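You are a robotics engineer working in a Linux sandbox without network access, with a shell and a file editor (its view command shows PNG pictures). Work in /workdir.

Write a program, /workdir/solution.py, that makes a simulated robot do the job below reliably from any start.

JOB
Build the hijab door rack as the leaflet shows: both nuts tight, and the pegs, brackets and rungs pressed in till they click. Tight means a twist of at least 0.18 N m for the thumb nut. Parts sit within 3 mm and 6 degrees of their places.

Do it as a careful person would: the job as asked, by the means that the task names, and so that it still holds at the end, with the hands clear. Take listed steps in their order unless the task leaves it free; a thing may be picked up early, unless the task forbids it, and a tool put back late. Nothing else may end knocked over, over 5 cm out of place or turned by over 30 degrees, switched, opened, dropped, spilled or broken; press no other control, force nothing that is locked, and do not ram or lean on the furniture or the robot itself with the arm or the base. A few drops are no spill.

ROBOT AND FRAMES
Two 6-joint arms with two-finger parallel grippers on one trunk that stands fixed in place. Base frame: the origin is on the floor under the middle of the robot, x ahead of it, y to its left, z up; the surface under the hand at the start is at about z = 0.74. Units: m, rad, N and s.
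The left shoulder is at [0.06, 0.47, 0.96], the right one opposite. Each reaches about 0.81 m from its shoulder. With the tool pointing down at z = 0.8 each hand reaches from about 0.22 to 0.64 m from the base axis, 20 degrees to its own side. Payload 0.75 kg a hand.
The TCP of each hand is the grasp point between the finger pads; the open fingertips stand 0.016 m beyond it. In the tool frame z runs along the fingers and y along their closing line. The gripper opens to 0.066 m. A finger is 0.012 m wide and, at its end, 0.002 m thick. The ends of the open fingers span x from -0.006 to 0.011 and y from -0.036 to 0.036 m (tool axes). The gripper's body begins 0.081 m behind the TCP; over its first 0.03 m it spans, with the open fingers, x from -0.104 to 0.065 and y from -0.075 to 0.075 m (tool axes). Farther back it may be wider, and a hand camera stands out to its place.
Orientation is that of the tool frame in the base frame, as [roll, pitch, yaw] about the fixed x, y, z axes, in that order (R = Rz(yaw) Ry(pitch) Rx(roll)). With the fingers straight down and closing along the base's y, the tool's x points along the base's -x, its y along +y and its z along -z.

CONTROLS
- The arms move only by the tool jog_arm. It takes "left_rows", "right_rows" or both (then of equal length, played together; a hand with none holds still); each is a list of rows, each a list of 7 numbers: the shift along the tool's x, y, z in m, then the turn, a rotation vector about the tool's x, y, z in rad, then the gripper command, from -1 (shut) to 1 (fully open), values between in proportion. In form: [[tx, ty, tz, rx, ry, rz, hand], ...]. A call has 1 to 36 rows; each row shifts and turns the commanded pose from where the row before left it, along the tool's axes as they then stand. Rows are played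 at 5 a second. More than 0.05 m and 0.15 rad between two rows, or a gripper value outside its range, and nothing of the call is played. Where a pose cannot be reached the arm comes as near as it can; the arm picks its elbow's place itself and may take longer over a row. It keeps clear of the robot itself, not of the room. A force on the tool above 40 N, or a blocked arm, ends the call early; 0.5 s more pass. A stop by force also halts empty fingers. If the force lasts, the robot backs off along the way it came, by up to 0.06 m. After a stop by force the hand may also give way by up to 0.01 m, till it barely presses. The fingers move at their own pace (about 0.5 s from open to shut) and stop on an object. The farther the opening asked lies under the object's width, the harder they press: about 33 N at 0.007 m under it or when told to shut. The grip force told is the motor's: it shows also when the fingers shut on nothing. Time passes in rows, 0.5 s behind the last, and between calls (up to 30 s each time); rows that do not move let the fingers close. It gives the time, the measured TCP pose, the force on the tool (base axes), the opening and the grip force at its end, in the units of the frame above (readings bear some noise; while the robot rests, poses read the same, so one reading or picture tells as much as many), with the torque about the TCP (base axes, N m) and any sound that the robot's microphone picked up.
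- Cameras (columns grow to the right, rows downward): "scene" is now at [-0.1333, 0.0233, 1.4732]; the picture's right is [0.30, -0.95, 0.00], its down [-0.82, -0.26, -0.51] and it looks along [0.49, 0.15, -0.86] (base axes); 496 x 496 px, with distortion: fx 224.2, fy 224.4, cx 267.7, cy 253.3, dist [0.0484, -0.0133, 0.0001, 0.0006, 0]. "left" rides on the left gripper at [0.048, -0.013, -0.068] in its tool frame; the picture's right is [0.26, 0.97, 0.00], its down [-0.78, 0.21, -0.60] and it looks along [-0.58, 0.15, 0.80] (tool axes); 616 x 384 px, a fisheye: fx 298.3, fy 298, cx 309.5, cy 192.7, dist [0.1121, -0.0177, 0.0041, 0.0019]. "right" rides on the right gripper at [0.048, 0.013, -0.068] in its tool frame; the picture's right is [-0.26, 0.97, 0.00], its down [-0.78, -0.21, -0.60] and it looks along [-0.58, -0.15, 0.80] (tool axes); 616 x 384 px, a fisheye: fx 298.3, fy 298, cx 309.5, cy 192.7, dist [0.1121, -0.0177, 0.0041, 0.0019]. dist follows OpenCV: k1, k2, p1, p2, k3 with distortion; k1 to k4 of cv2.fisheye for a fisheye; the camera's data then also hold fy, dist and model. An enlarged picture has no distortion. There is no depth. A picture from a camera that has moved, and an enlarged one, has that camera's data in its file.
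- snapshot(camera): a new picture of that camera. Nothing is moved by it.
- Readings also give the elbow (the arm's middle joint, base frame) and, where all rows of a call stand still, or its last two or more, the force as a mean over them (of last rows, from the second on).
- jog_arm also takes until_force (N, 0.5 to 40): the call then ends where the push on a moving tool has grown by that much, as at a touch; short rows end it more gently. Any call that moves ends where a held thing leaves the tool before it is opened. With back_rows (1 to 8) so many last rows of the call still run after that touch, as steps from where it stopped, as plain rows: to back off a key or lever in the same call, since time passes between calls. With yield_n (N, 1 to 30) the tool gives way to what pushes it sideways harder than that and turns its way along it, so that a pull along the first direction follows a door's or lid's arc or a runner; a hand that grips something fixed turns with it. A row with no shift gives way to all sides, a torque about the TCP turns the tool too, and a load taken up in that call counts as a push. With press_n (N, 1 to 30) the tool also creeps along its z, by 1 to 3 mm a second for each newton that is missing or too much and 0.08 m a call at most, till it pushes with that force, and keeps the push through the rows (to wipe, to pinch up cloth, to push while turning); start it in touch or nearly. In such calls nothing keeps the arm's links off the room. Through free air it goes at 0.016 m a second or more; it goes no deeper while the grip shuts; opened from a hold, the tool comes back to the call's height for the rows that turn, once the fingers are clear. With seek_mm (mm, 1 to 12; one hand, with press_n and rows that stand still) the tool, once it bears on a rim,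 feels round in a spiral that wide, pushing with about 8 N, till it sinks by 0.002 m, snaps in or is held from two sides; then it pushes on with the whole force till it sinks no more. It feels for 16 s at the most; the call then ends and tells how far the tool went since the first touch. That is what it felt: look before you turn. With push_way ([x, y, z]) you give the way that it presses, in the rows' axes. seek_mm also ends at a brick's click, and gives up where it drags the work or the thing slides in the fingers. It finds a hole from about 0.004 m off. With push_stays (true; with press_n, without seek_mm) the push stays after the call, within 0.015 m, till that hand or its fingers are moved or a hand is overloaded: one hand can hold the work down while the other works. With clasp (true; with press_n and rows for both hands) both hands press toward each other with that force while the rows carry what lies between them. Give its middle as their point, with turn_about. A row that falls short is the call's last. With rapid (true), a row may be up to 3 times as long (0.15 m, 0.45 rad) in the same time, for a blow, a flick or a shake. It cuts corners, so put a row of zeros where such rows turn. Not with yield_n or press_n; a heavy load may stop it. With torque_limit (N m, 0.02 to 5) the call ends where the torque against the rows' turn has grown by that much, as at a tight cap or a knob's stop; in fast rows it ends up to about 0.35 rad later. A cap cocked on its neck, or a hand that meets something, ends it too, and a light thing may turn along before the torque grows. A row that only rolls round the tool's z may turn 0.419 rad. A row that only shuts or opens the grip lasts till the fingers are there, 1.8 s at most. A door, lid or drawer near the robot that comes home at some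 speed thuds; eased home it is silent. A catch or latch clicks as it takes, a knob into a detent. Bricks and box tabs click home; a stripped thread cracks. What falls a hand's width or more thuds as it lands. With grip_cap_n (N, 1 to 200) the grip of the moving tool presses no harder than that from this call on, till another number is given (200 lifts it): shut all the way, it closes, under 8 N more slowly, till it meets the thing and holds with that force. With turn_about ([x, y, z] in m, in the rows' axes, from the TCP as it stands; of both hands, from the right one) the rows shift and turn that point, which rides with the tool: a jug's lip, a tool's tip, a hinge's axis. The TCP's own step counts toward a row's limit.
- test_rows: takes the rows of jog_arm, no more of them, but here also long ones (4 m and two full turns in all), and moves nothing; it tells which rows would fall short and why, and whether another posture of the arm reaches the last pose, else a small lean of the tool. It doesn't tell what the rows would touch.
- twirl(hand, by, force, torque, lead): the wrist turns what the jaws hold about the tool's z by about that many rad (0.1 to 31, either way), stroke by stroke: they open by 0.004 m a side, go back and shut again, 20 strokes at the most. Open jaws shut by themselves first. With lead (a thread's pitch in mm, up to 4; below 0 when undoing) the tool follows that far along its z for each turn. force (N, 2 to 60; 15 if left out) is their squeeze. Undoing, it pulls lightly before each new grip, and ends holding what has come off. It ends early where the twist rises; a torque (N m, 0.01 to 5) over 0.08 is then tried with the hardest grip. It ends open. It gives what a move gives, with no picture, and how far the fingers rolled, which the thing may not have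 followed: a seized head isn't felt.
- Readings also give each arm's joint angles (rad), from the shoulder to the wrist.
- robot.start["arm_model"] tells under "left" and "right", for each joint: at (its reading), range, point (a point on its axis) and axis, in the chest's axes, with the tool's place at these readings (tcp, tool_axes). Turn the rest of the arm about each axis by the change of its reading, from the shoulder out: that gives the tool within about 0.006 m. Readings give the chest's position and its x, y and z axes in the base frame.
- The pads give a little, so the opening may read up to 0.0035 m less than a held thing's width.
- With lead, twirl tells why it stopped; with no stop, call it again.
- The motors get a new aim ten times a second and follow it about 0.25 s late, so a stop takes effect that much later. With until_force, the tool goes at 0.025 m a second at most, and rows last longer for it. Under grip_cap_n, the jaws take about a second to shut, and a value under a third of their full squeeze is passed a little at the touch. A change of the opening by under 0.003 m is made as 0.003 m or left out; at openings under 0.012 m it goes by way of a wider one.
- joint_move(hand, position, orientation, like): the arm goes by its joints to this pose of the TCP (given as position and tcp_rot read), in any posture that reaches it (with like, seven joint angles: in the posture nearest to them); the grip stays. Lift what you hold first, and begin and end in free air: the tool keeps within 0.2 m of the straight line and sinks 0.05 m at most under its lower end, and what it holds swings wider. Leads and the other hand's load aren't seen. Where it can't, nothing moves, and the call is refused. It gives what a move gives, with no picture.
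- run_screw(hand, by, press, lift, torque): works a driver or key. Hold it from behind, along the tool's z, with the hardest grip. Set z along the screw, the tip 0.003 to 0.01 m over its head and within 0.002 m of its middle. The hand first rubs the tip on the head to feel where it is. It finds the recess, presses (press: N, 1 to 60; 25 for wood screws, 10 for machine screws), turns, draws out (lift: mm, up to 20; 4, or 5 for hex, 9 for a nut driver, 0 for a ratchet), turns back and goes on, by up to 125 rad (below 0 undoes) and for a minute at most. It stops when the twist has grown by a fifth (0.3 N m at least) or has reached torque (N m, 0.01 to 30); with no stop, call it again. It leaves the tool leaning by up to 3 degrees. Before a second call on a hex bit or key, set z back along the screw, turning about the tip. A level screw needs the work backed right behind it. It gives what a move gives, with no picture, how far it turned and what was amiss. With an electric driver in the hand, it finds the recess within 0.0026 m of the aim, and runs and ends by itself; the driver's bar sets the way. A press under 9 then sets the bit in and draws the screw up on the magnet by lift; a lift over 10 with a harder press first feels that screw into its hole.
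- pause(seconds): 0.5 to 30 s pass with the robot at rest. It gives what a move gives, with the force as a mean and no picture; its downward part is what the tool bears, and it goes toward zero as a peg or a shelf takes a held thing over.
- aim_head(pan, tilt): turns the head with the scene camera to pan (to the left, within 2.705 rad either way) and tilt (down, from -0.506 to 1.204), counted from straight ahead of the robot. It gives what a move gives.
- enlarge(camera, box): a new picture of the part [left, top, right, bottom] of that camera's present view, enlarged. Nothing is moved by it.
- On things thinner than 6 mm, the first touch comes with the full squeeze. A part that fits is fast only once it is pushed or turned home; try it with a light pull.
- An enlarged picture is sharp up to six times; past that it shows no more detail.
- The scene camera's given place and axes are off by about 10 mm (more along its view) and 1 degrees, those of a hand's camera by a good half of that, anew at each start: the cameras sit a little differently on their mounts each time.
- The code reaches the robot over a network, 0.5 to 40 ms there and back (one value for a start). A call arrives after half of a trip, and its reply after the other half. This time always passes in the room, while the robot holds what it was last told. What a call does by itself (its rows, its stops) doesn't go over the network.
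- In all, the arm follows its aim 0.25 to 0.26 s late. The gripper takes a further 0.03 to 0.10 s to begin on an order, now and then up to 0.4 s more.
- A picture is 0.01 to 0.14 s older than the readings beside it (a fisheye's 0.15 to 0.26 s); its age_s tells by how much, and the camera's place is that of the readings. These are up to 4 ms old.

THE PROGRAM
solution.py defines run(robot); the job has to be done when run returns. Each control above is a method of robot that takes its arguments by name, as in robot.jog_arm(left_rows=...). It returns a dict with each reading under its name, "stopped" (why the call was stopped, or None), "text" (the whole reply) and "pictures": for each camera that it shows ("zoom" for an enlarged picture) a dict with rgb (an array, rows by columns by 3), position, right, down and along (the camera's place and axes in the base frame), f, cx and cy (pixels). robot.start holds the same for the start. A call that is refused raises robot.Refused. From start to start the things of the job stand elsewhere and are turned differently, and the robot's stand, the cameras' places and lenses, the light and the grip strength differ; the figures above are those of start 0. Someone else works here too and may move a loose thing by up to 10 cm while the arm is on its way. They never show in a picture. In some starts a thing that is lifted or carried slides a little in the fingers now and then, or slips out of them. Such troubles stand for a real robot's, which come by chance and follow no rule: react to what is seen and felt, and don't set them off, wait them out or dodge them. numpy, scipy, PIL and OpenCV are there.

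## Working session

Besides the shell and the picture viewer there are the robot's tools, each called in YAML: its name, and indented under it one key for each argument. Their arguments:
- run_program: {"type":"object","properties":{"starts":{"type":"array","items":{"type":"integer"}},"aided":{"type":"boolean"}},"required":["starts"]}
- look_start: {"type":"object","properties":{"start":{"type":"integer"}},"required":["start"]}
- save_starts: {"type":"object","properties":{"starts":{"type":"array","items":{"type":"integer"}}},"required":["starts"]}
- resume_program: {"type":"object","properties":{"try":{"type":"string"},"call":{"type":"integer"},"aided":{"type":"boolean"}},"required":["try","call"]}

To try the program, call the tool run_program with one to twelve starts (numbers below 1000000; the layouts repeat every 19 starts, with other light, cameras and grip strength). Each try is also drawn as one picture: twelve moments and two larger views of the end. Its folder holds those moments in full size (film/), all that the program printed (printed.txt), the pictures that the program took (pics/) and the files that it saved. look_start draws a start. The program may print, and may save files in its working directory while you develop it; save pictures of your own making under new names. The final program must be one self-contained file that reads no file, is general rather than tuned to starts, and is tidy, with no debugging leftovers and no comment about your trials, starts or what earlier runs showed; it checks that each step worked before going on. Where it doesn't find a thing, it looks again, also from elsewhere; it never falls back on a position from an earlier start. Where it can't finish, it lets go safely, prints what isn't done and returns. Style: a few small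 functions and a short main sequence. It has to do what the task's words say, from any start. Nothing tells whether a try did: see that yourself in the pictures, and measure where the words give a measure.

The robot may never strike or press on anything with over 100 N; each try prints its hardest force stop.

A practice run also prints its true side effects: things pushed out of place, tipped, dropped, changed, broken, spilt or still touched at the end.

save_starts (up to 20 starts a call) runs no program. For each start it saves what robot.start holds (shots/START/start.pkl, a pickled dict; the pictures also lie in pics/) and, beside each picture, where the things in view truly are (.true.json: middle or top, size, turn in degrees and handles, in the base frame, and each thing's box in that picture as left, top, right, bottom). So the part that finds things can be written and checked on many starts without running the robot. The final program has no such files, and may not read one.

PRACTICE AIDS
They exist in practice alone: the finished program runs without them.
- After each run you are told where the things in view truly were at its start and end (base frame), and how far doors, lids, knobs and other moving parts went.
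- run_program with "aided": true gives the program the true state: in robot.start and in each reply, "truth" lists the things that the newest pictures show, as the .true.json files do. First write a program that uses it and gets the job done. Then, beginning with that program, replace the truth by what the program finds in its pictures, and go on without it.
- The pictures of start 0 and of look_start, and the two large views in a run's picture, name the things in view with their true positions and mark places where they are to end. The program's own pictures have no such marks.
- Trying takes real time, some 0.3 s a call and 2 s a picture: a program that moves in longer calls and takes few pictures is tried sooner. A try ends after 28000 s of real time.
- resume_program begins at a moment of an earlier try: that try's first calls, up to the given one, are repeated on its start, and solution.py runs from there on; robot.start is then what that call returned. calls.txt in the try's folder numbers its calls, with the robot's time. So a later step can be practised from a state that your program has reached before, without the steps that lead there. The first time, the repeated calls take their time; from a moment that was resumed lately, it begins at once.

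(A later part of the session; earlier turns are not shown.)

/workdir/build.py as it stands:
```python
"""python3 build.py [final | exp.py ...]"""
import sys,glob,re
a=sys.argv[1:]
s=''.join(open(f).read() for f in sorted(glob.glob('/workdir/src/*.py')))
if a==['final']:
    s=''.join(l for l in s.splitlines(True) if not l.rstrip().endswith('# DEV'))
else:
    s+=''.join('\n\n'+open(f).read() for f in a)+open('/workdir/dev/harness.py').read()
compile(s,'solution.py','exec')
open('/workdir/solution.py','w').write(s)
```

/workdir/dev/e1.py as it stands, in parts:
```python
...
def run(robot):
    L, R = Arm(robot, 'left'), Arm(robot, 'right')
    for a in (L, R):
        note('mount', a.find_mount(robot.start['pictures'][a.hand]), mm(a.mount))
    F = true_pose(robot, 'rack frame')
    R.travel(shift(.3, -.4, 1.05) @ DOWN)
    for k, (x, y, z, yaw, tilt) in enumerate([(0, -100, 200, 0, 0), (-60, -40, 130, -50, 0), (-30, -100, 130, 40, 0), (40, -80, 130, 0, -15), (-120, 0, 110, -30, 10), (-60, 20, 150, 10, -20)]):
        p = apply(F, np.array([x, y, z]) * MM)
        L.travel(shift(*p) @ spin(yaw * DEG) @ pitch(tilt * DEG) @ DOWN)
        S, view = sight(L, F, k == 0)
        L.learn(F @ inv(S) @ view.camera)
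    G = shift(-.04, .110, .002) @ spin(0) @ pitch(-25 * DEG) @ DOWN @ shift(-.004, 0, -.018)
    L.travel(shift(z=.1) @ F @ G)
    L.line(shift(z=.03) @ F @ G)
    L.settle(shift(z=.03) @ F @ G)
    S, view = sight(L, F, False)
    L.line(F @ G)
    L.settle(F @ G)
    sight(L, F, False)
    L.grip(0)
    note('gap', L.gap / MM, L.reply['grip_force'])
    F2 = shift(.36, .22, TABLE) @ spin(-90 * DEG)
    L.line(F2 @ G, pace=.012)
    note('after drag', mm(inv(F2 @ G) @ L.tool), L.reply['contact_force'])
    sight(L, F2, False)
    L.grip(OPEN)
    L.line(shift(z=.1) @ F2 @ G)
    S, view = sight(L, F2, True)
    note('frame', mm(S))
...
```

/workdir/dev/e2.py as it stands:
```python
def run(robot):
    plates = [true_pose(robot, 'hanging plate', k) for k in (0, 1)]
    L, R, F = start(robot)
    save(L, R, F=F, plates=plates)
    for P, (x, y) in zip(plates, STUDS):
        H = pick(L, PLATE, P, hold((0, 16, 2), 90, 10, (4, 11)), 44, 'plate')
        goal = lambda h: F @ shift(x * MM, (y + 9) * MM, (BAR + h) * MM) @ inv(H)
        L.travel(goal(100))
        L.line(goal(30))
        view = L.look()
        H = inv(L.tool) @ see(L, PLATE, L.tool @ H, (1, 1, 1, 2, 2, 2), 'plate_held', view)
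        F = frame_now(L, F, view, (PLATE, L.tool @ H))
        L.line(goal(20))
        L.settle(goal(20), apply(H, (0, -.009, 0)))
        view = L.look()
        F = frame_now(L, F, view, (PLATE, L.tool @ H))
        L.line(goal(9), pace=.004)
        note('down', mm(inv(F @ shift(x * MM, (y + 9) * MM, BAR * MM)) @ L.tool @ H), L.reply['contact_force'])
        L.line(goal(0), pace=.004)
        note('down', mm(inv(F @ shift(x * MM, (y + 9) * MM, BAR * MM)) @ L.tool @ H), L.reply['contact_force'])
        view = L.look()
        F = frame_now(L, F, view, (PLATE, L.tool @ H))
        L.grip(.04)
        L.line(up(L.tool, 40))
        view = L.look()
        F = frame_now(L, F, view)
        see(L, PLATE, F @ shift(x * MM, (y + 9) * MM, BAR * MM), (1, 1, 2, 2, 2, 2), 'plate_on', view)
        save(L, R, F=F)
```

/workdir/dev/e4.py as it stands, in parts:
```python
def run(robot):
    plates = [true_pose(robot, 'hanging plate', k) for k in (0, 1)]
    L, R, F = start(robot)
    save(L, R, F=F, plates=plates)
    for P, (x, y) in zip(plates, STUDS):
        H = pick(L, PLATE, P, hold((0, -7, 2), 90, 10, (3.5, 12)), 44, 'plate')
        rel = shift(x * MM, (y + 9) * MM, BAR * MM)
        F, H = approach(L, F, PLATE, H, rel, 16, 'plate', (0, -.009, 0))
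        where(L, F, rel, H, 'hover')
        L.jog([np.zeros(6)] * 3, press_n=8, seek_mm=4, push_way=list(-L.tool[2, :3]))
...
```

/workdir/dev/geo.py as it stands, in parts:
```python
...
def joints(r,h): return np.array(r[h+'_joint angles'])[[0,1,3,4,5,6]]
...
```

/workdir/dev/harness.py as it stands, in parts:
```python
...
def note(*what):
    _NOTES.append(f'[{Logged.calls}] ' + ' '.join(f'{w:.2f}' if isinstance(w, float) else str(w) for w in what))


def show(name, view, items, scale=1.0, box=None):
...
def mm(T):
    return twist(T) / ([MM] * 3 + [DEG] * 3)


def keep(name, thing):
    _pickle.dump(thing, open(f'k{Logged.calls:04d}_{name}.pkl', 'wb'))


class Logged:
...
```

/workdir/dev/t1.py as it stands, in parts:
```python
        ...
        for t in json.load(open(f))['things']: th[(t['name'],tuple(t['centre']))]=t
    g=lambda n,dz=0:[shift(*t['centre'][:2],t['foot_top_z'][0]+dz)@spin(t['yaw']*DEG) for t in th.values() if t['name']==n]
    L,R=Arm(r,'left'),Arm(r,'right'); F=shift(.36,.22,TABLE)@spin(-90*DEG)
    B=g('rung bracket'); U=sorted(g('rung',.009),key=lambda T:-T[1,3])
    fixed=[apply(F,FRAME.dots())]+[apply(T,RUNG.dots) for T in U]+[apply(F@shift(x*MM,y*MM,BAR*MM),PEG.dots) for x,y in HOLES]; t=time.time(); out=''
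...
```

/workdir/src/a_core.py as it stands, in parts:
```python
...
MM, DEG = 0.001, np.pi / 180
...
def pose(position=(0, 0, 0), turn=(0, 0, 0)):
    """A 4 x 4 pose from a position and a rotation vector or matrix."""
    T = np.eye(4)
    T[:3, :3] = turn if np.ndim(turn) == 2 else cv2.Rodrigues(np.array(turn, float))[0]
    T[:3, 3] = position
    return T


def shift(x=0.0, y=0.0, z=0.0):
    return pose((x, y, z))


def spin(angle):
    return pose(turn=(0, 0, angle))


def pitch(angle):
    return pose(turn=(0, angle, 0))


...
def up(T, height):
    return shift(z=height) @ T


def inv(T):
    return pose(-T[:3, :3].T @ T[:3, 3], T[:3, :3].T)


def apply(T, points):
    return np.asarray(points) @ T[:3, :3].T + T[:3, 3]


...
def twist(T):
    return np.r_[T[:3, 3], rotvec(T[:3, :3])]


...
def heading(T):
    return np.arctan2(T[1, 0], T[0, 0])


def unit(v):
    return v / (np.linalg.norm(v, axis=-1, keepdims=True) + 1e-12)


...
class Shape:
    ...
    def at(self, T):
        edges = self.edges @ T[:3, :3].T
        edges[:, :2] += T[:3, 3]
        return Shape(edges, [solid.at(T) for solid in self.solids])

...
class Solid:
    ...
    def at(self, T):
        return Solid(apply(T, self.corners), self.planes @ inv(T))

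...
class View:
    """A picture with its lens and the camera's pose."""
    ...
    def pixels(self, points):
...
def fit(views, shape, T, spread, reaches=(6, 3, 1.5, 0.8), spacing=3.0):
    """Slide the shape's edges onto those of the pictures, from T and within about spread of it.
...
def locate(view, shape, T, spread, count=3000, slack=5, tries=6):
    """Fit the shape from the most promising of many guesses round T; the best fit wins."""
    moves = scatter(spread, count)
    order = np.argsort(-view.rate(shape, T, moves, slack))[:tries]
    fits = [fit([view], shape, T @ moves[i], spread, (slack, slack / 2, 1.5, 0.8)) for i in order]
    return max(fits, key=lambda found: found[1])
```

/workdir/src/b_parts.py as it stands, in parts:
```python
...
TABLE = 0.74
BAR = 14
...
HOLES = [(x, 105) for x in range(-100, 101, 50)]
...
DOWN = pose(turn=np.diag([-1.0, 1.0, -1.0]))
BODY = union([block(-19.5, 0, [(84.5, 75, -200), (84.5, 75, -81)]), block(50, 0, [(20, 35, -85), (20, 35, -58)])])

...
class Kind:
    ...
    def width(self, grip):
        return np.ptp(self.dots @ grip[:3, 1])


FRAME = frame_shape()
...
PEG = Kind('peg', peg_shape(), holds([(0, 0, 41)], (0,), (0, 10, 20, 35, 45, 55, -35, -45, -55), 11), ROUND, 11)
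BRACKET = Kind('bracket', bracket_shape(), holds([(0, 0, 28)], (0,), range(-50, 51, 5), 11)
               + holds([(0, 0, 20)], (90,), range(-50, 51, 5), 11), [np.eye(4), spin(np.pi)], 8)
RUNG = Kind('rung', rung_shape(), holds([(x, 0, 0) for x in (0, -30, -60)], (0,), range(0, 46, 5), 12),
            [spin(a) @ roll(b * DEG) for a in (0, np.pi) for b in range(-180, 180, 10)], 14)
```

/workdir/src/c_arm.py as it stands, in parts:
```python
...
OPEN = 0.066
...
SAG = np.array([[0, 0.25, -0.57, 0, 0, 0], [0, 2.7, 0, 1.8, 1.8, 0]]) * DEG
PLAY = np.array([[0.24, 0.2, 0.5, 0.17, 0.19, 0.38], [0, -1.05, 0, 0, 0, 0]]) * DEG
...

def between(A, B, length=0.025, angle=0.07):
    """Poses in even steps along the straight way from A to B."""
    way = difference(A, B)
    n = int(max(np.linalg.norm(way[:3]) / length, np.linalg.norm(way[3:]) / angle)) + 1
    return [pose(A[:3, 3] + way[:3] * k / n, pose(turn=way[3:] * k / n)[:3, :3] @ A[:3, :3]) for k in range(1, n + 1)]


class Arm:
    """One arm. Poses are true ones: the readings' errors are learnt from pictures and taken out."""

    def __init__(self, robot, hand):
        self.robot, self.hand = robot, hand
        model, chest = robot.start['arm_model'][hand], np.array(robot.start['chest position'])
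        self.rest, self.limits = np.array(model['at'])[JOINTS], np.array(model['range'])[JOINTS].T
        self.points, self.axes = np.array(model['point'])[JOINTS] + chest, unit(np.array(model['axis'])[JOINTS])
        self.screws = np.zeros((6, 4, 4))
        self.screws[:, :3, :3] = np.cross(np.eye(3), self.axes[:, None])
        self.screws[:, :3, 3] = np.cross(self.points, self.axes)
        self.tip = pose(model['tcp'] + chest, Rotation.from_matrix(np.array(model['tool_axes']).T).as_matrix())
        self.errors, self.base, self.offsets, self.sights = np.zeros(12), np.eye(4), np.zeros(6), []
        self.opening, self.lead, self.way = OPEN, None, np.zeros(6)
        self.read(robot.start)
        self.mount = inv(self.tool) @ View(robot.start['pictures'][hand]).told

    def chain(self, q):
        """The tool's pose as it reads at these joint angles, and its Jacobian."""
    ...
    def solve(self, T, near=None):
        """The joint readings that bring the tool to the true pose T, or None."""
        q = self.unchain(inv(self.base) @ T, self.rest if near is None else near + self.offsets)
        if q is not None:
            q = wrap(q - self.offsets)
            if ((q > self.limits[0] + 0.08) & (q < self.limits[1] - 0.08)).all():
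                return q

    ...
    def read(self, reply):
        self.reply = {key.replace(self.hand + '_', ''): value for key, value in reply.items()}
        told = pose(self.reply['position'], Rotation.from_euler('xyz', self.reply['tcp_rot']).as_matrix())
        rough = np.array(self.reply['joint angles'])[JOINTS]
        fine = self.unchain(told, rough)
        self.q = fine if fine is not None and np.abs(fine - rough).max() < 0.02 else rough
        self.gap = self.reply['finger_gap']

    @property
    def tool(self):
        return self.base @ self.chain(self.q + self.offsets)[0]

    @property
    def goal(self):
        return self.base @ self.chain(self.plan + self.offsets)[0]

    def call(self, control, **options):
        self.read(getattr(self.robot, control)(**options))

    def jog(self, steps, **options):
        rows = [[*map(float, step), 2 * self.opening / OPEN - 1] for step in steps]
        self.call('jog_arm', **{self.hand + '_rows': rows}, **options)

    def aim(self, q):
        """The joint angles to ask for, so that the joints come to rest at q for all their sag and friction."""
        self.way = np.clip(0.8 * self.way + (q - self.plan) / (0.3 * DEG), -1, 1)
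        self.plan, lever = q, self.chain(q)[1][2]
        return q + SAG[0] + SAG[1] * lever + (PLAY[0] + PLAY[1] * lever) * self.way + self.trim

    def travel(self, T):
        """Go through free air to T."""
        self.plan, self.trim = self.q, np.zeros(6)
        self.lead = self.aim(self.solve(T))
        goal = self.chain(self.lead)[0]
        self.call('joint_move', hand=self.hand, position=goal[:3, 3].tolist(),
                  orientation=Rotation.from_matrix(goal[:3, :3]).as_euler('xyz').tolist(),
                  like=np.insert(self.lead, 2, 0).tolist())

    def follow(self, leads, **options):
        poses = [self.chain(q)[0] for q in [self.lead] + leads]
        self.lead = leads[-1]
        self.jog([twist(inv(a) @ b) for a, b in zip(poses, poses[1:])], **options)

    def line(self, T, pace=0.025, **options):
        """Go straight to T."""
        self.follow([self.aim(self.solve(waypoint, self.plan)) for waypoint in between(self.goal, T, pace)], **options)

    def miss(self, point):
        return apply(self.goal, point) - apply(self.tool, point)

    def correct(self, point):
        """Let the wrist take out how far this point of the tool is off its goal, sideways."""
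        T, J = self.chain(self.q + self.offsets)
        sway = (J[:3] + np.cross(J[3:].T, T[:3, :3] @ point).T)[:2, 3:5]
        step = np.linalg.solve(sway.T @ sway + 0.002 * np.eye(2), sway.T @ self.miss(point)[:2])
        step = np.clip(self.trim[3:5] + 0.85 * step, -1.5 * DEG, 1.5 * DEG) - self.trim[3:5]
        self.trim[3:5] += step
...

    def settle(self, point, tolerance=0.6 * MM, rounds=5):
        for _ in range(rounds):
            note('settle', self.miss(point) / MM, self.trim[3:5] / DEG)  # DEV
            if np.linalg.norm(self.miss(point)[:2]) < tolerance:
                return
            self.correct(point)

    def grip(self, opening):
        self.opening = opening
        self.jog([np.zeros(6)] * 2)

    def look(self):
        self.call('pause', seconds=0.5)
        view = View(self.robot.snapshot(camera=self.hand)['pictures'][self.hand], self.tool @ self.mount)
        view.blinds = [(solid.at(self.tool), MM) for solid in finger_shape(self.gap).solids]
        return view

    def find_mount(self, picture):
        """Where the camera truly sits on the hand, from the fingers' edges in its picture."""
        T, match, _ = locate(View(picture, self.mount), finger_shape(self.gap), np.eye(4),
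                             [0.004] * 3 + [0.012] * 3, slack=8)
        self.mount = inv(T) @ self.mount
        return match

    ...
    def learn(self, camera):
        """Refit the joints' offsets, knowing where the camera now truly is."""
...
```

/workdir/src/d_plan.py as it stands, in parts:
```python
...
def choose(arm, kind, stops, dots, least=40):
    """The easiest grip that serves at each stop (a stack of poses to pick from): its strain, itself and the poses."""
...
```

View /tmp/m.jpg

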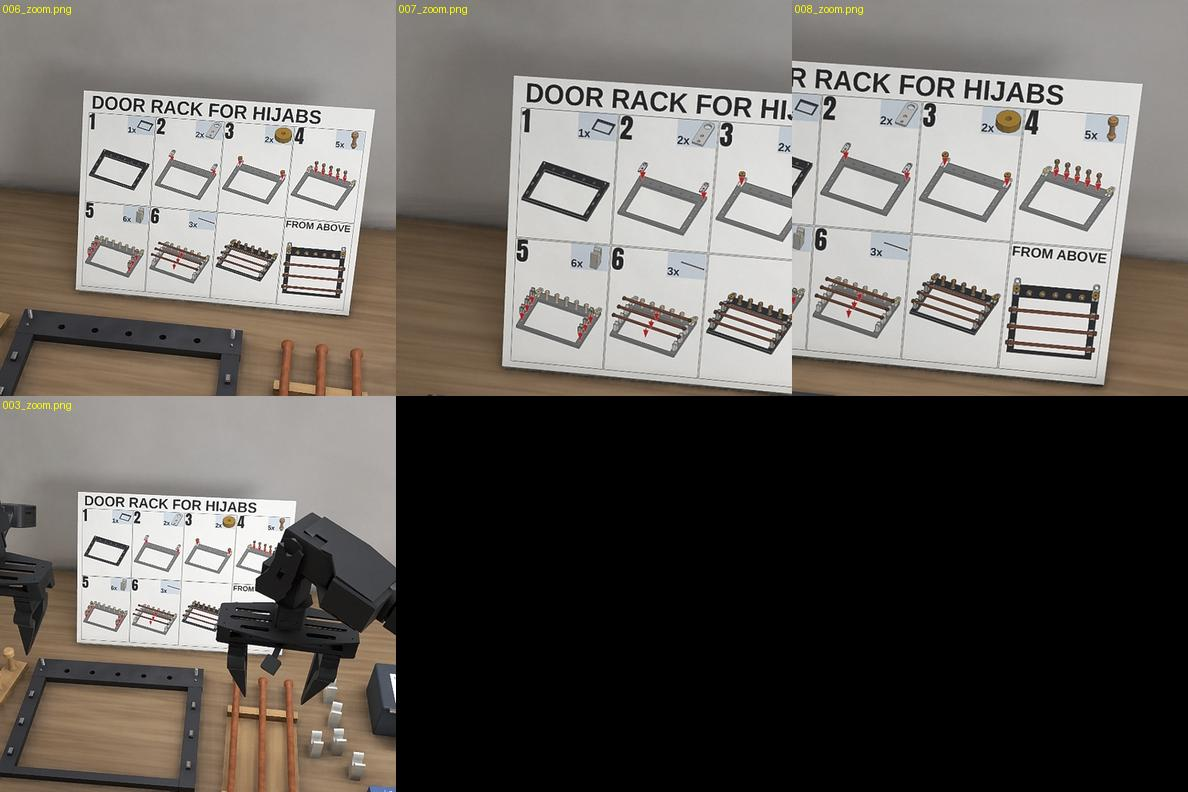

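```bash
cd /workdir && python3 - <<'E'
s=open('src/c_arm.py').read()
a=s.index('def between'); b=s.index('class Arm')
s=s[:a]+'''class Trouble(Exception):
    """A step went wrong, and may be tried again."""


'''+s[b:]
a=s.index('    def call(self'); b=s.index('    def miss(')
s=s[:a]+'''    def call(self, control, **options):
        self.read(getattr(self.robot, control)(**options))

    def jog(self, steps, **options):
        rows = [[*map(float, step), 2 * self.opening / OPEN - 1] for step in steps]
        self.call('jog_arm', **{self.hand + '_rows': rows}, **options)

    def aim(self, q):
        """The joint angles to ask for, so that the joints come to rest at q for all their sag and friction."""
        self.way = np.clip(0.8 * self.way + (q + self.bias - self.asked) / (0.3 * DEG), -1, 1)
        self.plan, self.asked, lever = q, q + self.bias, self.chain(q)[1][2]
        return self.asked + SAG[0] + SAG[1] * lever + (PLAY[0] + PLAY[1] * lever) * self.way + self.trim

    def posture(self, T, near=None):
        q = self.solve(T, near)
        if q is None:
            raise Trouble(f'the {self.hand} arm cannot reach there')
        return q

    def travel(self, T):
        """Go through free air to T, by the joints."""
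        self.asked, self.bias, self.trim = self.q, np.zeros(6), np.zeros(6)
        self.lead = self.aim(self.posture(T))
        goal = self.chain(self.lead)[0]
        self.call('joint_move', hand=self.hand, position=goal[:3, 3].tolist(),
                  orientation=Rotation.from_matrix(goal[:3, :3]).as_euler('xyz').tolist(),
                  like=np.insert(self.lead, 2, 0).tolist())
        self.go_on()

    def go_on(self):
        if self.reply['stopped']:
            raise Trouble(self.reply['stopped'])

    def follow(self, leads, **options):
        poses = [self.chain(q)[0] for q in [self.lead] + leads]
        steps = [twist(inv(a) @ b) for a, b in zip(poses, poses[1:])]
        self.lead = leads[-1]
        for k in range(0, len(steps), 36):
            self.jog(steps[k:k + 36], **options)
            self.go_on()

    def line(self, *goals, pace=0.025):
        """Go straight from goal to goal, turning as the joints allow."""
        leads = []
        for T in goals:
            first, last, start = self.plan, self.posture(T), self.goal[:3, 3]
            length = np.linalg.norm(T[:3, 3] - start)
            if length > 0.1:
                self.bias, self.trim = np.zeros(6), np.zeros(6)
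            count = int(max(length / pace, np.linalg.norm(last - first) / 0.09)) + 1
            for part in np.arange(1, count + 1) / count:
                q = first + (last - first) * part
                waypoint = pose(start + (T[:3, 3] - start) * part, self.place(q)[:3, :3])
                leads.append(self.aim(self.posture(waypoint, q)))
        self.follow(leads)

    def rise(self, height):
        """Go straight up from wherever a touch has left the tool, and take up the reckoning again."""
        count = int(height / 0.015) + 1
        self.jog([[*self.tool[2, :3] * height / count, 0, 0, 0]] * count)
        self.travel(self.tool)

    def press(self, force, rows=8, **options):
        self.jog([np.zeros(6)] * rows, press_n=force, push_way=(-self.tool[2, :3]).tolist(), **options)

'''+s[b:]
s=s.replace('''    @property
    def tool(self):
        return self.base @ self.chain(self.q + self.offsets)[0]

    @property
    def goal(self):
        return self.base @ self.chain(self.plan + self.offsets)[0]
''','''    def place(self, q):
        return self.base @ self.chain(q + self.offsets)[0]

    @property
    def tool(self):
        return self.place(self.q)

    @property
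    def goal(self):
        return self.place(self.plan)
''')
a=s.index('    def settle('); b=s.index('    def grip(')
s=s[:a]+'''    def settle(self, point, tolerance=0.6 * MM):
        """Bring this point of the tool to its goal: with the whole arm at first, then with the wrist."""
        for k in range(6):
            miss = self.miss(point)
            note('settle', miss / MM, self.trim[3:5] / DEG, (self.plan - self.q) / DEG)  # DEV
            if k < 2 and np.linalg.norm(miss) > 2 * MM:
                self.bias = self.bias + 0.8 * (self.plan - self.q)
                self.follow([self.aim(self.plan)])
            elif np.linalg.norm(miss[:2]) > tolerance:
                self.correct(point)
            else:
                return

'''+s[b:]
s=s.replace("self.opening, self.lead, self.way = OPEN, None, np.zeros(6)","self.opening, self.way = OPEN, np.zeros(6)")
open('src/c_arm.py','w').write(s)
E
sed -i 's/block(50, 0, \[(20, 35, -85), (20, 35, -58)\])/block(52, 0, [(14, 27, -85), (14, 27, -60)])/' src/b_parts.py
cat > dev/ecommon.py <<'E'
def true_pose(t, dz=0):
    return shift(*t['centre'][:2], t['foot_top_z'][0] + dz) @ spin(t['yaw'] * DEG)


def sight(arm, F, first):
    view = arm.look()
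    pivot = view.camera
    shape = FRAME.at(inv(pivot) @ F)
    T, m, n = locate(view, shape, pivot, np.repeat([.012, .05], 3) if first else np.repeat([.004, .02], 3), count=6000, slack=7)
    note('sight', m, n, mm(inv(pivot) @ T))
    show('sight', view, [(shape, T)])
    return T @ inv(pivot) @ F, view


def see(arm, shape, T, spread, name, view=None):
    view = view or arm.look()
    S, m, n = locate(view, shape, T, np.multiply(spread, [MM] * 3 + [DEG] * 3), slack=7)
    note('see', name, m, n, mm(inv(T) @ S))
    show(name, view, [(shape, S)], 1.5)
    return S


def frame_now(arm, F, view, held=None):
    if held:
        view.blinds += [(s.at(held[1]), MM) for s in held[0].solids]
    S, m, n = fit([view], FRAME, F, np.r_[[.003] * 3, [.004] * 3], (8, 4, 2, 1, .8))
    note('frame', m, n, mm(inv(F) @ S))
    show('frame', view, [(FRAME, S)] + ([held] if held else []), 1.5)
    return S


PARK = {'left': shift(.25, .62, 1.05) @ DOWN, 'right': shift(.3, -.42, 1.05) @ DOWN}


def zoom(robot, scene, points):
    uv = scene.pixels(np.array(points))
    middle, half = (uv.max(0) + uv.min(0)) / 2, np.ptp(uv, axis=0).max() / 2
    return robot.enlarge(camera='scene', box=[float(v) for v in np.r_[middle - half, middle + half]])['pictures']['zoom']


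def survey_pictures(robot):
    reply = robot.aim_head(pan=.2, tilt=.75)
    picture = reply['pictures'].get('scene') or robot.snapshot(camera='scene')['pictures']['scene']
    scene = View(picture)
    zooms = [zoom(robot, scene, [(x, y + dy, TABLE) for x in (.23, .76) for dy in (-w, w)]) for y, w in ((.21, .23), (.52, .17), (-.1, .19))]
    keep('survey', dict(scene=picture, zooms=zooms, truth=robot.truth))
    return scene


def start(robot, right=True):
    L, R = Arm(robot, 'left'), Arm(robot, 'right')
    for a in (L, R):
        note('mount', a.find_mount(robot.start['pictures'][a.hand]), mm(a.mount))
        a.travel(PARK[a.hand])
    scene = survey_pictures(robot)
    truth = robot.truth
    g = lambda n, dz=0: [true_pose(t, dz) for t in truth if t['name'] == n]
    F = g('rack frame')[0]
    loose = dict(plate=g('hanging plate'), peg=sorted(g('scarf peg', .011), key=lambda T: T[0, 3]), bracket=g('rung bracket'), rung=g('rung', .009))
    for k, (x, y, z, yaw, tilt) in enumerate([(0, -100, 200, 0, 0), (-60, -40, 130, -50, 0), (-30, -100, 130, 40, 0), (40, -80, 130, 0, -15), (-120, 0, 110, -30, 10), (-60, 20, 150, 10, -20)]):
        p = apply(F, np.array([x, y, z]) * MM)
        L.travel(shift(*p) @ spin(yaw * DEG) @ pitch(tilt * DEG) @ DOWN)
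        S, view = sight(L, F, k == 0)
        L.learn(F @ inv(S) @ view.camera)
    G = shift(-.04, .110, .002) @ spin(0) @ pitch(-25 * DEG) @ DOWN @ shift(-.004, 0, -.018)
    L.travel(shift(z=.1) @ F @ G)
    L.line(shift(z=.03) @ F @ G)
    S, view = sight(L, F, False)
    L.learn(F @ inv(S) @ view.camera)
    L.line(F @ G)
    L.grip(0)
    F2 = shift(.36, .22, TABLE) @ spin(-90 * DEG)
    L.line(F2 @ G, pace=.012)
    L.grip(OPEN)
    L.line(shift(z=.1) @ F2 @ G)
    S, view = sight(L, F2, True)
    F = shift(*S[:2, 3], TABLE) @ spin(heading(S))
    if right:
        L.travel(PARK['left'])
        for k, (x, y, z, yaw, tilt) in enumerate([(.32, .13, .95, 65, -25), (.28, .06, .88, 20, -10), (.36, .10, .87, 90, -25), (.30, .18, .88, 60, -35), (.38, .04, .92, 110, -20), (.27, .05, .86, 90, 0)]):
            R.travel(shift(x, y, z) @ spin(yaw * DEG) @ pitch(tilt * DEG) @ DOWN)
            S, view = sight(R, F, k == 0)
            R.learn(F @ inv(S) @ view.camera)
        R.travel(PARK['right'])
    return L, R, F, loose, scene


def save(L, R, **more):
    keep('state', dict(L={k: v for k, v in L.__dict__.items() if k != 'robot'}, R={k: v for k, v in R.__dict__.items() if k != 'robot'}, calls=Logged.calls, **more))


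def restore(robot):
    d = _pickle.loads(_zlib.decompress(_b64.b64decode(STATE)))
    for k in 'LR':
        a = Arm.__new__(Arm)
        a.__dict__.update(d[k], robot=robot)
        d[k] = a
    Logged.calls = d['calls']
    return d


def site(F, xy, z):
    return F @ shift(xy[0] * MM, xy[1] * MM, z * MM)


def above(T, z):
    return up(T, max(0, z - T[2, 3]))


def lifted(T, h):
    """up, at right angles to the closing line"""
    return pose(unit([0, 0, 1] - T[2, 1] * T[:3, 1]) * h) @ T


def pick(arm, kind, T, G, spread=(4, 4, 2, .5, .5, 4)):
    arm.travel(above(arm.tool, .88))
    arm.travel(up(T @ G, .09))
    arm.opening = kind.width(G) + .018
    arm.line(lifted(T @ G, .03))
    T = see(arm, kind.shape, T, spread, kind.name)
    arm.line(lifted(T @ G, .010))
    arm.settle((0, 0, .012), 1.0 * MM)
    arm.line(T @ G)
    note('at grasp', mm(inv(T @ G) @ arm.tool))
    arm.grip(0)
    note('gap', arm.gap / MM, kind.width(G) / MM, arm.reply['grip_force'], mm(inv(T @ G) @ arm.tool))
    H = inv(arm.tool) @ T
    H[1, 3] = inv(G)[1, 3]
    arm.line(lifted(arm.goal, .025), pace=.008)
    return H


def approach(L, F, kind, H, rel, point=(0, 0, 0), side=None, clear=.825):
    top, shape = kind.touch, kind.shape
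    goal = lambda h: up(F @ rel @ inv(H), h)
    side = F[:3, 0] * (-.03 if rel[0, 3] > 0 else .03) - goal(0)[:3, 0] * [.015, .015, 0] if side is None else side
    stand = pose(side) @ goal(top + .018)
    high = lambda T: up(T, max(0, clear - apply(T @ H, kind.dots)[:, 2].min()))
    L.line(high(L.goal), high(stand), stand)
    view = L.look()
    H0 = H
    H = inv(L.tool) @ see(L, shape, L.tool @ H, (1.5, 1.5, 1.5, 2, 2, 2), kind.name + '_held', view)
    F = frame_now(L, F, view, (shape, L.tool @ H))
    L.line(goal(top + .018), goal(top + .004))
    L.settle(apply(H, point))
    return F, H


def where(L, F, rel, H, what):
    note(what, mm(inv(F @ rel) @ L.tool @ H), L.reply['contact_force'], L.gap / MM, L.reply['time_s'])


def put(L, F, kind, H, rel, forces=(10, 20, 30), **more):
    F, H = approach(L, F, kind, H, rel, **more)
    where(L, F, rel, H, 'hover')
    L.line(up(F @ rel @ inv(H), .001), pace=.004)
    where(L, F, rel, H, 'lowered')
    for force in forces:
        L.press(force)
        where(L, F, rel, H, f'pressed {force}')
        if 'click' in L.reply['text']:
            break
    see(L, kind.shape, L.tool @ H, (1, 1, 2, 2, 2, 2), kind.name + '_in')
    L.grip(L.gap + .012)
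    L.rise(.04)
    view = L.look()
    F = frame_now(L, F, view)
    see(L, kind.shape, F @ rel, (1, 1, 2, 2, 2, 2), kind.name + '_on', view)
    return F
E
cat > dev/e8.py <<'E'
def run(robot):
    L, R, F, loose, scene = start(robot)
    for yaw in (0, 90):
        T = shift(.25, -.05, 1.05) @ spin(yaw * DEG) @ pitch(-.7) @ DOWN
        R.travel(T)
        keep('gripper', (zoom(robot, scene, apply(T, [(x, 0, z) for x in (-.13, .13) for z in (-.22, .03)])), R.tool))
    R.travel(PARK['right'])
    save(L, R, F=F, loose=loose)
    dots = apply(F, FRAME.dots())
    for P, xy in zip(loose['peg'][:2], HOLES[::4]):
        _, G, P, S = choose(L, PEG, [P @ PEG.turns, site(F, xy, BAR) @ PEG.turns], dots)
        H = pick(L, PEG, P, G)
        F = put(L, F, PEG, H, inv(F) @ S, point=(0, 0, -.011))
    L.travel(PARK['left'])
    save(L, R, F=F, loose=loose)
    B = sorted(loose['bracket'], key=lambda T: np.linalg.norm(T[:2, 3] - R.points[0, :2]))
    for k, xy in enumerate([(150, 35), (-150, 35)]):
        P, arm = B.pop(0), R
        dots = np.concatenate([apply(F, FRAME.dots())] + [apply(T, BRACKET.dots) for T in B] + [apply(T, RUNG.dots) for T in loose['rung']])
        seat = site(F, xy, BAR) @ BRACKET.turns
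        if k:
            stage = np.array([F @ shift(x * MM, y * MM) @ spin(a * DEG) for x in (90, 60, 30, 0) for y in (-75, -45, -15) for a in range(0, 360, 15)])
            _, G, P, S = choose(R, BRACKET, [P @ BRACKET.turns, stage], dots)
            H = pick(R, BRACKET, P, G)
            R.line(up(R.goal, .06), up(S @ inv(H), .08), up(S @ inv(H), .015))
            H = inv(R.tool) @ see(R, BRACKET.shape, R.tool @ H, (1.5, 1.5, 1.5, 2, 2, 2), 'bracket_held')
            R.line(up(S @ inv(H), -.001), pace=.005)
            where(R, S, np.eye(4), H, 'set down')
            P = R.tool @ H
            R.grip(R.gap + .014)
            R.line(up(R.goal, .08))
            R.travel(PARK['right'])
            arm = L
        _, G, P, S = choose(arm, BRACKET, [P @ BRACKET.turns, seat], dots)
        H = pick(arm, BRACKET, P, G)
        F = put(arm, F, BRACKET, H, inv(F) @ S)
        save(L, R, F=F, loose=loose)
    P = max(loose['rung'], key=lambda T: T[1, 3])
    _, G, P, S = choose(L, RUNG, [P @ RUNG.turns, site(F, (0, 35), BAR + 32.3) @ RUNG.turns], dots[:10])
    H = pick(L, RUNG, P, G, (3, 3, 1, .5, .5, 1))
    F = put(L, F, RUNG, H, inv(F) @ S, side=np.zeros(3))
    save(L, R, F=F, loose=loose)
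E
python3 build.py dev/ecommon.py dev/e8.py
```

```text
(no output)
```

run_program:
  starts: [1,13]
  aided: true

```text
start 1: the program ran to its end; ended at 147 s after 136 calls; force stops 0; side effects: rack bracket0 is still touched; picture: runs/020_start1/film.png
truly, at the start (base frame, m): rack frame middle [0.461, 0.211, 0.755], turned -89.0 degrees; hanging plate middle [0.466, 0.555, 0.755], turned -93.0 degrees; hanging plate middle [0.564, 0.549, 0.755], turned -93.0 degrees; rung bracket middle [0.307, -0.131, 0.761], turned -65.0 degrees; rung bracket middle [0.453, -0.204, 0.761], turned -71.0 degrees; rung bracket middle [0.513, -0.188, 0.761], turned -54.0 degrees; rung bracket middle [0.457, -0.157, 0.761], turned -98.0 degrees; rung bracket middle [0.59, -0.182, 0.761], turned -78.0 degrees; rung bracket middle [0.576, -0.132, 0.761], turned -87.0 degrees; rung middle [0.462, 0.008, 0.759], turned -1.0 degrees; rung middle [0.461, -0.04, 0.759], turned -1.0 degrees; rung middle [0.46, -0.088, 0.759], turned -1.0 degrees; scarf peg middle [0.397, 0.435, 0.773], turned 91.0 degrees; scarf peg middle [0.451, 0.436, 0.773], turned 91.0 degrees; scarf peg middle [0.505, 0.436, 0.773], turned 91.0 degrees; scarf peg middle [0.559, 0.437, 0.773], turned 91.0 degrees
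truly, at the end (base frame, m): rack frame middle [0.372, 0.231, 0.755], turned -86.0 degrees; hanging plate middle [0.466, 0.555, 0.755], turned -93.0 degrees; hanging plate middle [0.564, 0.549, 0.755], turned -93.0 degrees; rung bracket middle [0.31, -0.129, 0.787], turned -66.0 degrees; rung bracket middle [0.453, -0.204, 0.761], turned -71.0 degrees; rung bracket middle [0.513, -0.188, 0.761], turned -54.0 degrees; rung bracket middle [0.457, -0.157, 0.761], turned -98.0 degrees; rung bracket middle [0.59, -0.182, 0.761], turned -78.0 degrees; rung bracket middle [0.576, -0.132, 0.761], turned -87.0 degrees; rung middle [0.462, 0.008, 0.759], turned -1.0 degrees; rung middle [0.461, -0.04, 0.759], turned -1.0 degrees; rung middle [0.46, -0.088, 0.759], turned -1.0 degrees; scarf peg middle [0.472, 0.338, 0.774], turned 48.0 degrees; scarf peg middle [0.485, 0.14, 0.774], turned 50.0 degrees; scarf peg middle [0.501, 0.437, 0.773], turned 91.0 degrees; scarf peg middle [0.555, 0.437, 0.773], turned 91.0 degrees
inv(F) @ S)
  File "solution.py", line 819, in put
    F, H = approach(L, F, kind, H, rel, **more)
           ~~~~~~~~^^^^^^^^^^^^^^^^^^^^^^^^^^^^
  File "solution.py", line 804, in approach
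    L.line(high(L.goal), high(stand), stand)
    ~~~~~~^^^^^^^^^^^^^^^^^^^^^^^^^^^^^^^^^^
  File "solution.py", line 554, in line
    first, last, start = self.plan, self.posture(T), self.goal[:3, 3]
                                    ~~~~~~~~~~~~^^^
  File "solution.py", line 525, in posture
    raise Trouble(f'the {self.hand} arm cannot reach there')
<run_path>.Trouble: the right arm cannot reach there

start 13: the program ran to its end; ended at 141 s after 125 calls; force stops 0; side effects: rack bracket0 is still touched; picture: runs/020_start13/film.png
truly, at the start (base frame, m): rack frame middle [0.469, 0.211, 0.755], turned -95.0 degrees; hanging plate middle [0.462, 0.542, 0.755], turned -85.0 degrees; hanging plate middle [0.559, 0.551, 0.755], turned -85.0 degrees; rung bracket middle [0.314, -0.178, 0.761], turned -89.0 degrees; rung bracket middle [0.344, -0.14, 0.761], turned -94.0 degrees; rung bracket middle [0.407, -0.137, 0.761], turned -54.0 degrees; rung bracket middle [0.434, -0.188, 0.761], turned -106.0 degrees; rung bracket middle [0.671, -0.124, 0.761], turned -58.0 degrees; rung bracket middle [0.677, -0.163, 0.761], turned -92.0 degrees; rung middle [0.465, 0.003, 0.759], turned 0.0 degrees; rung middle [0.465, -0.045, 0.759], turned 0.0 degrees; rung middle [0.465, -0.093, 0.759], turned 0.0 degrees; scarf peg middle [0.368, 0.442, 0.773], turned 90.0 degrees; scarf peg middle [0.422, 0.442, 0.773], turned 90.0 degrees; scarf peg middle [0.476, 0.442, 0.773], turned 90.0 degrees; scarf peg middle [0.53, 0.443, 0.773], turned 90.0 degrees
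truly, at the end (base frame, m): rack frame middle [0.329, 0.257, 0.755], turned -94.0 degrees; hanging plate middle [0.462, 0.542, 0.755], turned -85.0 degrees; hanging plate middle [0.559, 0.551, 0.755], turned -85.0 degrees; rung bracket middle [0.317, -0.177, 0.788], turned -90.0 degrees; rung bracket middle [0.344, -0.14, 0.761], turned -94.0 degrees; rung bracket middle [0.407, -0.137, 0.761], turned -54.0 degrees; rung bracket middle [0.434, -0.188, 0.761], turned -106.0 degrees; rung bracket middle [0.671, -0.124, 0.761], turned -58.0 degrees; rung bracket middle [0.677, -0.163, 0.761], turned -92.0 degrees; rung middle [0.465, 0.003, 0.759], turned 0.0 degrees; rung middle [0.465, -0.045, 0.759], turned 0.0 degrees; rung middle [0.465, -0.093, 0.759], turned 0.0 degrees; scarf peg middle [0.442, 0.348, 0.774], turned 51.0 degrees; scarf peg middle [0.46, 0.131, 0.758], turned 59.0 degrees; scarf peg middle [0.473, 0.442, 0.773], turned 90.0 degrees; scarf peg middle [0.527, 0.443, 0.773], turned 90.0 degrees
inv(F) @ S)
  File "solution.py", line 819, in put
    F, H = approach(L, F, kind, H, rel, **more)
           ~~~~~~~~^^^^^^^^^^^^^^^^^^^^^^^^^^^^
  File "solution.py", line 804, in approach
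    L.line(high(L.goal), high(stand), stand)
    ~~~~~~^^^^^^^^^^^^^^^^^^^^^^^^^^^^^^^^^^
  File "solution.py", line 554, in line
    first, last, start = self.plan, self.posture(T), self.goal[:3, 3]
                                    ~~~~~~~~~~~~^^^
  File "solution.py", line 525, in posture
    raise Trouble(f'the {self.hand} arm cannot reach there')
<run_path>.Trouble: the right arm cannot reach there
```

```bash
cd /workdir && grep -v "learn\|  File\|~~\|^    " runs/020_start1/notes.txt | cut -c1-170 | tail -n +3; echo; grep -v "learn\|  File\|~~\|^    \|settle" runs/020_start13/notes.txt | cut -c1-170| tail -n +9
```

```text
[10] sight 0.89 862 [ 0.98  2.99 -0.12  0.42  0.45  1.8 ]
[13] sight 0.91 925 [ 0.17 -0.51  0.52 -0.12 -0.03  0.09]
[16] sight 0.90 662 [-0.25 -0.4   0.15 -0.08  0.01  0.01]
[19] sight 0.88 778 [-0.29  0.38 -0.71  0.18 -0.03 -0.12]
[22] sight 0.87 740 [-0.29  0.4   0.16 -0.09  0.11  0.09]
[25] sight 0.94 709 [ 0.83 -0.38  0.14  0.01 -0.11 -0.01]
[29] sight 0.90 489 [ 0.18  0.18  0.12  0.11 -0.07 -0.04]
[36] sight 0.90 513 [ 3.7  -0.68 -1.46  0.01  0.14 -0.05]
[40] sight 0.87 763 [13.87 -0.53  4.52 -2.8  -1.68 -1.1 ]
[43] sight 0.84 784 [-1.93 -0.02 -0.86  0.27  0.19  0.11]
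[46] sight 0.89 815 [-1.02 -0.45 -0.05 -0.05 -0.12 -0.05]
[49] sight 0.91 879 [-0.55 -0.65 -0.25 -0.07  0.07  0.04]
[52] sight 0.88 1120 [-0.24 -0.35  0.1   0.02  0.03 -0.1 ]
[55] sight 0.88 1172 [-0.42 -0.42  0.8  -0.18  0.12  0.06]
[66] see peg 0.64 136 [-1.25 -0.7   0.62 -0.06  0.48  2.91]
[67] settle [-1.44 -0.3   0.1 ] [0. 0.] [ 0.07 -0.2   0.31  0.01 -0.1  -0.25]
[68] settle [ 0.61 -0.29  1.91] [0.13 0.31] [ 0.06 -0.3  -0.03 -0.04  0.11 -0.34]
[69] settle [ 1.47 -0.28  1.73] [0.13 0.31] [ 0.07 -0.3   0.02 -0.1  -0.22 -0.28]
[70] settle [ 1.37 -0.28  1.73] [ 0.17 -0.02] [ 0.07 -0.31  0.04 -0.1  -0.23 -0.28]
[71] settle [ 1.24 -0.18  1.62] [ 0.22 -0.32] [ 0.04 -0.26 -0.02 -0.07 -0.11 -0.22]
[72] settle [-0.47  1.3   1.78] [ 0.24 -0.6 ] [-0.22 -0.27 -0.03  0.04  0.43 -0.28]
[74] at grasp [-1.52 -1.71 -1.64  0.19 -0.76  0.52]
[75] gap 19.50 20.00 33.20 [-1.24 -1.4  -0.83  0.08 -0.71  0.64]
[79] see peg_held 0.73 150 [ 0.7   1.14 -0.45  1.42 -1.17  1.15]
[79] frame 0.92 421 [ 0.39  0.21  0.4  -0.05  0.03  0.14]
[80] settle [-1.43 -0.75 -0.81] [0. 0.] [ 0.05  0.06  0.09  0.2   0.05 -0.13]
[81] settle [0.12 0.13 0.97] [0.24 0.2 ] [ 0.07 -0.26  0.23 -0.17 -0.2  -0.04]
[81] hover [-0.01 -0.14 14.03 -0.18  0.2   0.19] [-1.9, 0.7, 2.0] 19.50 86.00
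[82] lowered [ 2.19  0.17  5.47 -0.13 -0.32  0.21] [0.5, -0.4, 7.0] 19.50 87.30
[83] pressed 10 [ 3.97  0.87  4.38 -0.03 -0.72  0.21] [0.1, 0.4, 11.3] 19.50 89.40
[84] pressed 20 [ 9.4   1.13  0.92  0.05 -1.81  0.39] [-2.6, 0.6, 19.0] 19.50 91.60
[85]   >> jog_arm None ['heard: snap']
[85] pressed 30 [ 10.88   1.3  -24.24   0.18  -2.1    0.43] [-0.2, -1.2, 18.8] 14.50 93.70
[87] see peg_in 0.36 132 [-2.25 -0.67  2.32 -2.5   5.85  0.14]
[92] frame 0.81 348 [ 0.02  0.2  -0.18 -0.03 -0.08 -0.23]
[92] see peg_on 0.79 198 [ 0.45  0.    0.6  -1.38  3.41  1.63]
[97] see peg 0.62 137 [-2.92 -0.51  0.41 -0.14  0.09  5.58]
[98] settle [-0.84 -1.25 -0.65] [0. 0.] [0.14 0.06 0.06 0.13 0.04 0.04]
[99] settle [-0.1   0.09  0.55] [0.37 0.16] [ 0.08 -0.13  0.08 -0.24 -0.04 -0.17]
[100] at grasp [ 0.16  0.14  0.5   0.15  0.28 -0.43]
[101] gap 19.50 20.00 33.10 [ 0.75  0.31  1.71  0.09  0.4  -0.43]
[105] see peg_held 0.75 158 [ 0.12  0.06 -0.16 -0.07 -0.46 -3.2 ]
[105] frame 0.90 465 [ 0.57  0.29  0.41 -0.05  0.05  0.04]
[106] settle [1.95 1.23 1.25] [0. 0.] [-0.27 -0.11 -0.03  0.08 -0.02 -0.13]
[107] settle [2.95 0.69 1.54] [0. 0.] [-0.19 -0.08 -0.17 -0.15 -0.1  -0.1 ]
[108] settle [-0.22 -1.18  1.83] [0. 0.] [ 0.09 -0.06 -0.26  0.05  0.28 -0.06]
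[109] settle [-0.22 -1.28  1.63] [ 0.2 -0.1] [ 0.1  -0.02 -0.28  0.05  0.27 -0.05]
[110] settle [-0.77  0.59  0.62] [ 0.41 -0.22] [ 0.1  -0.07  0.01 -0.21  0.25 -0.2 ]
[111] settle [-2.64  1.52  0.7 ] [ 0.42 -0.05] [ 0.13 -0.12  0.1  -0.17  0.62 -0.07]
[112] hover [-0.14 -0.21 14.39 -0.35  0.12  0.14] [0.2, -1.4, -1.0] 19.50 119.70
[113] lowered [ 1.16 -0.07  7.82 -0.42 -0.4   0.05] [0.7, 0.2, 6.9] 19.50 121.00
[114] pressed 10 [ 4.49  0.34  4.66 -0.44 -1.15  0.17] [0.4, 0.8, 10.3] 19.00 123.20
[115] pressed 20 [10.24 -0.5   2.76 -0.66 -2.48  0.18] [-2.0, 1.0, 20.3] 19.20 125.30
[116]   >> jog_arm None ['heard: snap']
[116] pressed 30 [ 12.38  -0.22 -19.05  -0.74  -2.89   0.21] [3.0, -1.3, 17.2] 15.00 127.40
[118] see peg_in 0.33 142 [-3.01  1.21 -0.18 -2.34  2.65  2.12]
[123] frame 0.85 572 [-0.24 -0.01 -0.1   0.07  0.06  0.28]
[123] see peg_on 0.78 210 [0.52 0.21 0.8  0.53 3.54 0.89]
[129] see bracket 0.78 257 [-1.36 -1.61  0.24 -0.44 -0.1  -0.07]
[130] settle [ 1.06 -0.39  0.92] [0. 0.] [-0.12 -0.06 -0.2  -0.4   0.28  0.4 ]
[131] settle [1.   1.54 2.72] [-0.22 -0.21] [-0.06 -0.2  -0.26  0.15  0.34  0.36]
[132] settle [1.45 1.96 2.81] [-0.22 -0.21] [-0.05 -0.22 -0.24  0.27  0.14 -0.52]
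[133] settle [ 0.16 -0.15  1.75] [ 0.34 -0.61] [-0.05 -0.24 -0.05 -0.24  0.29 -0.6 ]
[134] at grasp [-1.04 -2.14 -0.35  0.58 -0.08  0.4 ]
[135] gap 25.00 26.00 32.90 [-0.84 -2.82 -0.27  0.73  0.06  0.51]
[136] Traceback (most recent call last):
<run_path>.Trouble: the right arm cannot reach there


[29] sight 0.92 509 [ 0.31  0.58  0.28  0.09 -0.13 -0.14]
[36] sight 0.92 499 [ 2.3  -0.85 -2.44  0.    0.34 -0.28]
[40] sight 0.90 729 [-1.62  1.8  -1.04 -0.38  1.43  0.76]
[43] sight 0.85 779 [ 0.61 -0.26 -2.22  0.14  0.01 -0.06]
[46] sight 0.91 801 [ 0.19  0.3   0.69  0.15 -0.11  0.04]
[49] sight 0.92 891 [ 0.19 -0.4  -0.2  -0.08  0.02 -0.07]
[52] sight 0.90 1074 [-0.23 -0.52  0.19 -0.01 -0.03 -0.08]
[55] sight 0.89 1152 [ 0.39  0.13  0.44 -0.05 -0.04  0.01]
[66] see peg 0.69 158 [-0.46 -0.7   0.82 -0.13 -0.47  1.85]
[68] at grasp [-0.34  0.54  0.84 -0.18  0.1  -0.2 ]
[69] gap 19.50 20.00 32.90 [-0.41  0.51  1.26  0.06  0.04 -0.19]
[73] see peg_held 0.73 193 [-0.22 -0.27 -0.26 -0.42  0.38 -0.75]
[73] frame 0.85 370 [ 0.37  0.09  0.3   0.07 -0.01 -0.08]
[74] hover [-0.29 -0.18 14.2  -0.07 -0.12 -0.05] [1.5, -0.6, 0.9] 19.50 81.70
[75] lowered [ 1.32  0.4   5.58  0.09 -0.3  -0.19] [-0.8, -0.3, 9.2] 19.50 83.00
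[76] pressed 10 [ 2.32  0.65  4.86  0.15 -0.52 -0.19] [-1.8, -0.3, 11.7] 19.50 85.20
[77] pressed 20 [ 7.89  0.43  2.15  0.32 -1.67 -0.32] [-3.3, 0.8, 19.5] 19.50 87.30
[78]   >> jog_arm None ['heard: snap']
[78] pressed 30 [ 10.01   0.24 -17.08   0.29  -1.85  -0.36] [1.3, -0.4, 15.9] 15.90 89.50
[80] see peg_in 0.30 185 [-3.42  0.6   0.48  1.02 -2.05  1.99]
[85] frame 0.79 355 [ 0.01  0.08  0.11 -0.1  -0.06 -0.07]
[85] see peg_on 0.75 217 [ 0.49 -0.19  0.85  0.28  3.95 -3.15]
[90] see peg 0.67 158 [-2.27 -0.07  0.9  -0.04 -0.38 -0.83]
[92] at grasp [-0.01 -0.61  1.14  0.11  0.46  0.04]
[93] gap 19.50 20.00 33.20 [-0.31 -0.32  1.95  0.    0.17  0.16]
[97] see peg_held 0.74 195 [-0.25  0.06 -0.47  0.06  0.53  1.21]
[97] frame 0.86 372 [ 0.34  0.27  0.06 -0.01  0.12  0.1 ]
[102] hover [ 0.25  0.02 14.75  0.15 -0.02 -0.07] [-1.7, 1.0, -1.4] 19.50 113.90
[103] lowered [ 4.2   0.13 10.86  0.1  -1.11 -0.22] [-4.1, 1.6, 10.5] 19.50 115.20
[104] pressed 10 [ 5.52  0.17 11.35  0.1  -1.34 -0.22] [-2.7, 2.3, 10.8] 19.50 117.40
[105] pressed 20 [16.16 -0.48  9.62 -0.27 -3.5  -0.15] [-1.0, 1.9, 18.5] 19.50 119.50
[106] pressed 30 [  8.09   3.99 -35.58   0.16  -1.62   0.09] [1.2, -0.7, 2.2] 19.50 121.60
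[108] see peg_in 0.32 202 [1.7  0.14 4.45 1.12 4.09 1.86]
[113] frame 0.11 475 [ 0.21  0.62 -0.96  0.01 -0.07  0.18]
[113] see peg_on 0.22 243 [-0.56  1.08 -8.37  1.58 -3.27  4.87]
[119] see bracket 0.77 252 [-0.97  0.54  0.27  0.29 -0.08  0.57]
[123] at grasp [-0.73 -0.74 -0.31 -0.13 -0.39  0.06]
[124] gap 25.10 26.00 33.20 [-0.87 -0.85 -0.13 -0.07 -0.39 -0.04]
[125] Traceback (most recent call last):
<run_path>.Trouble: the right arm cannot reach there
```

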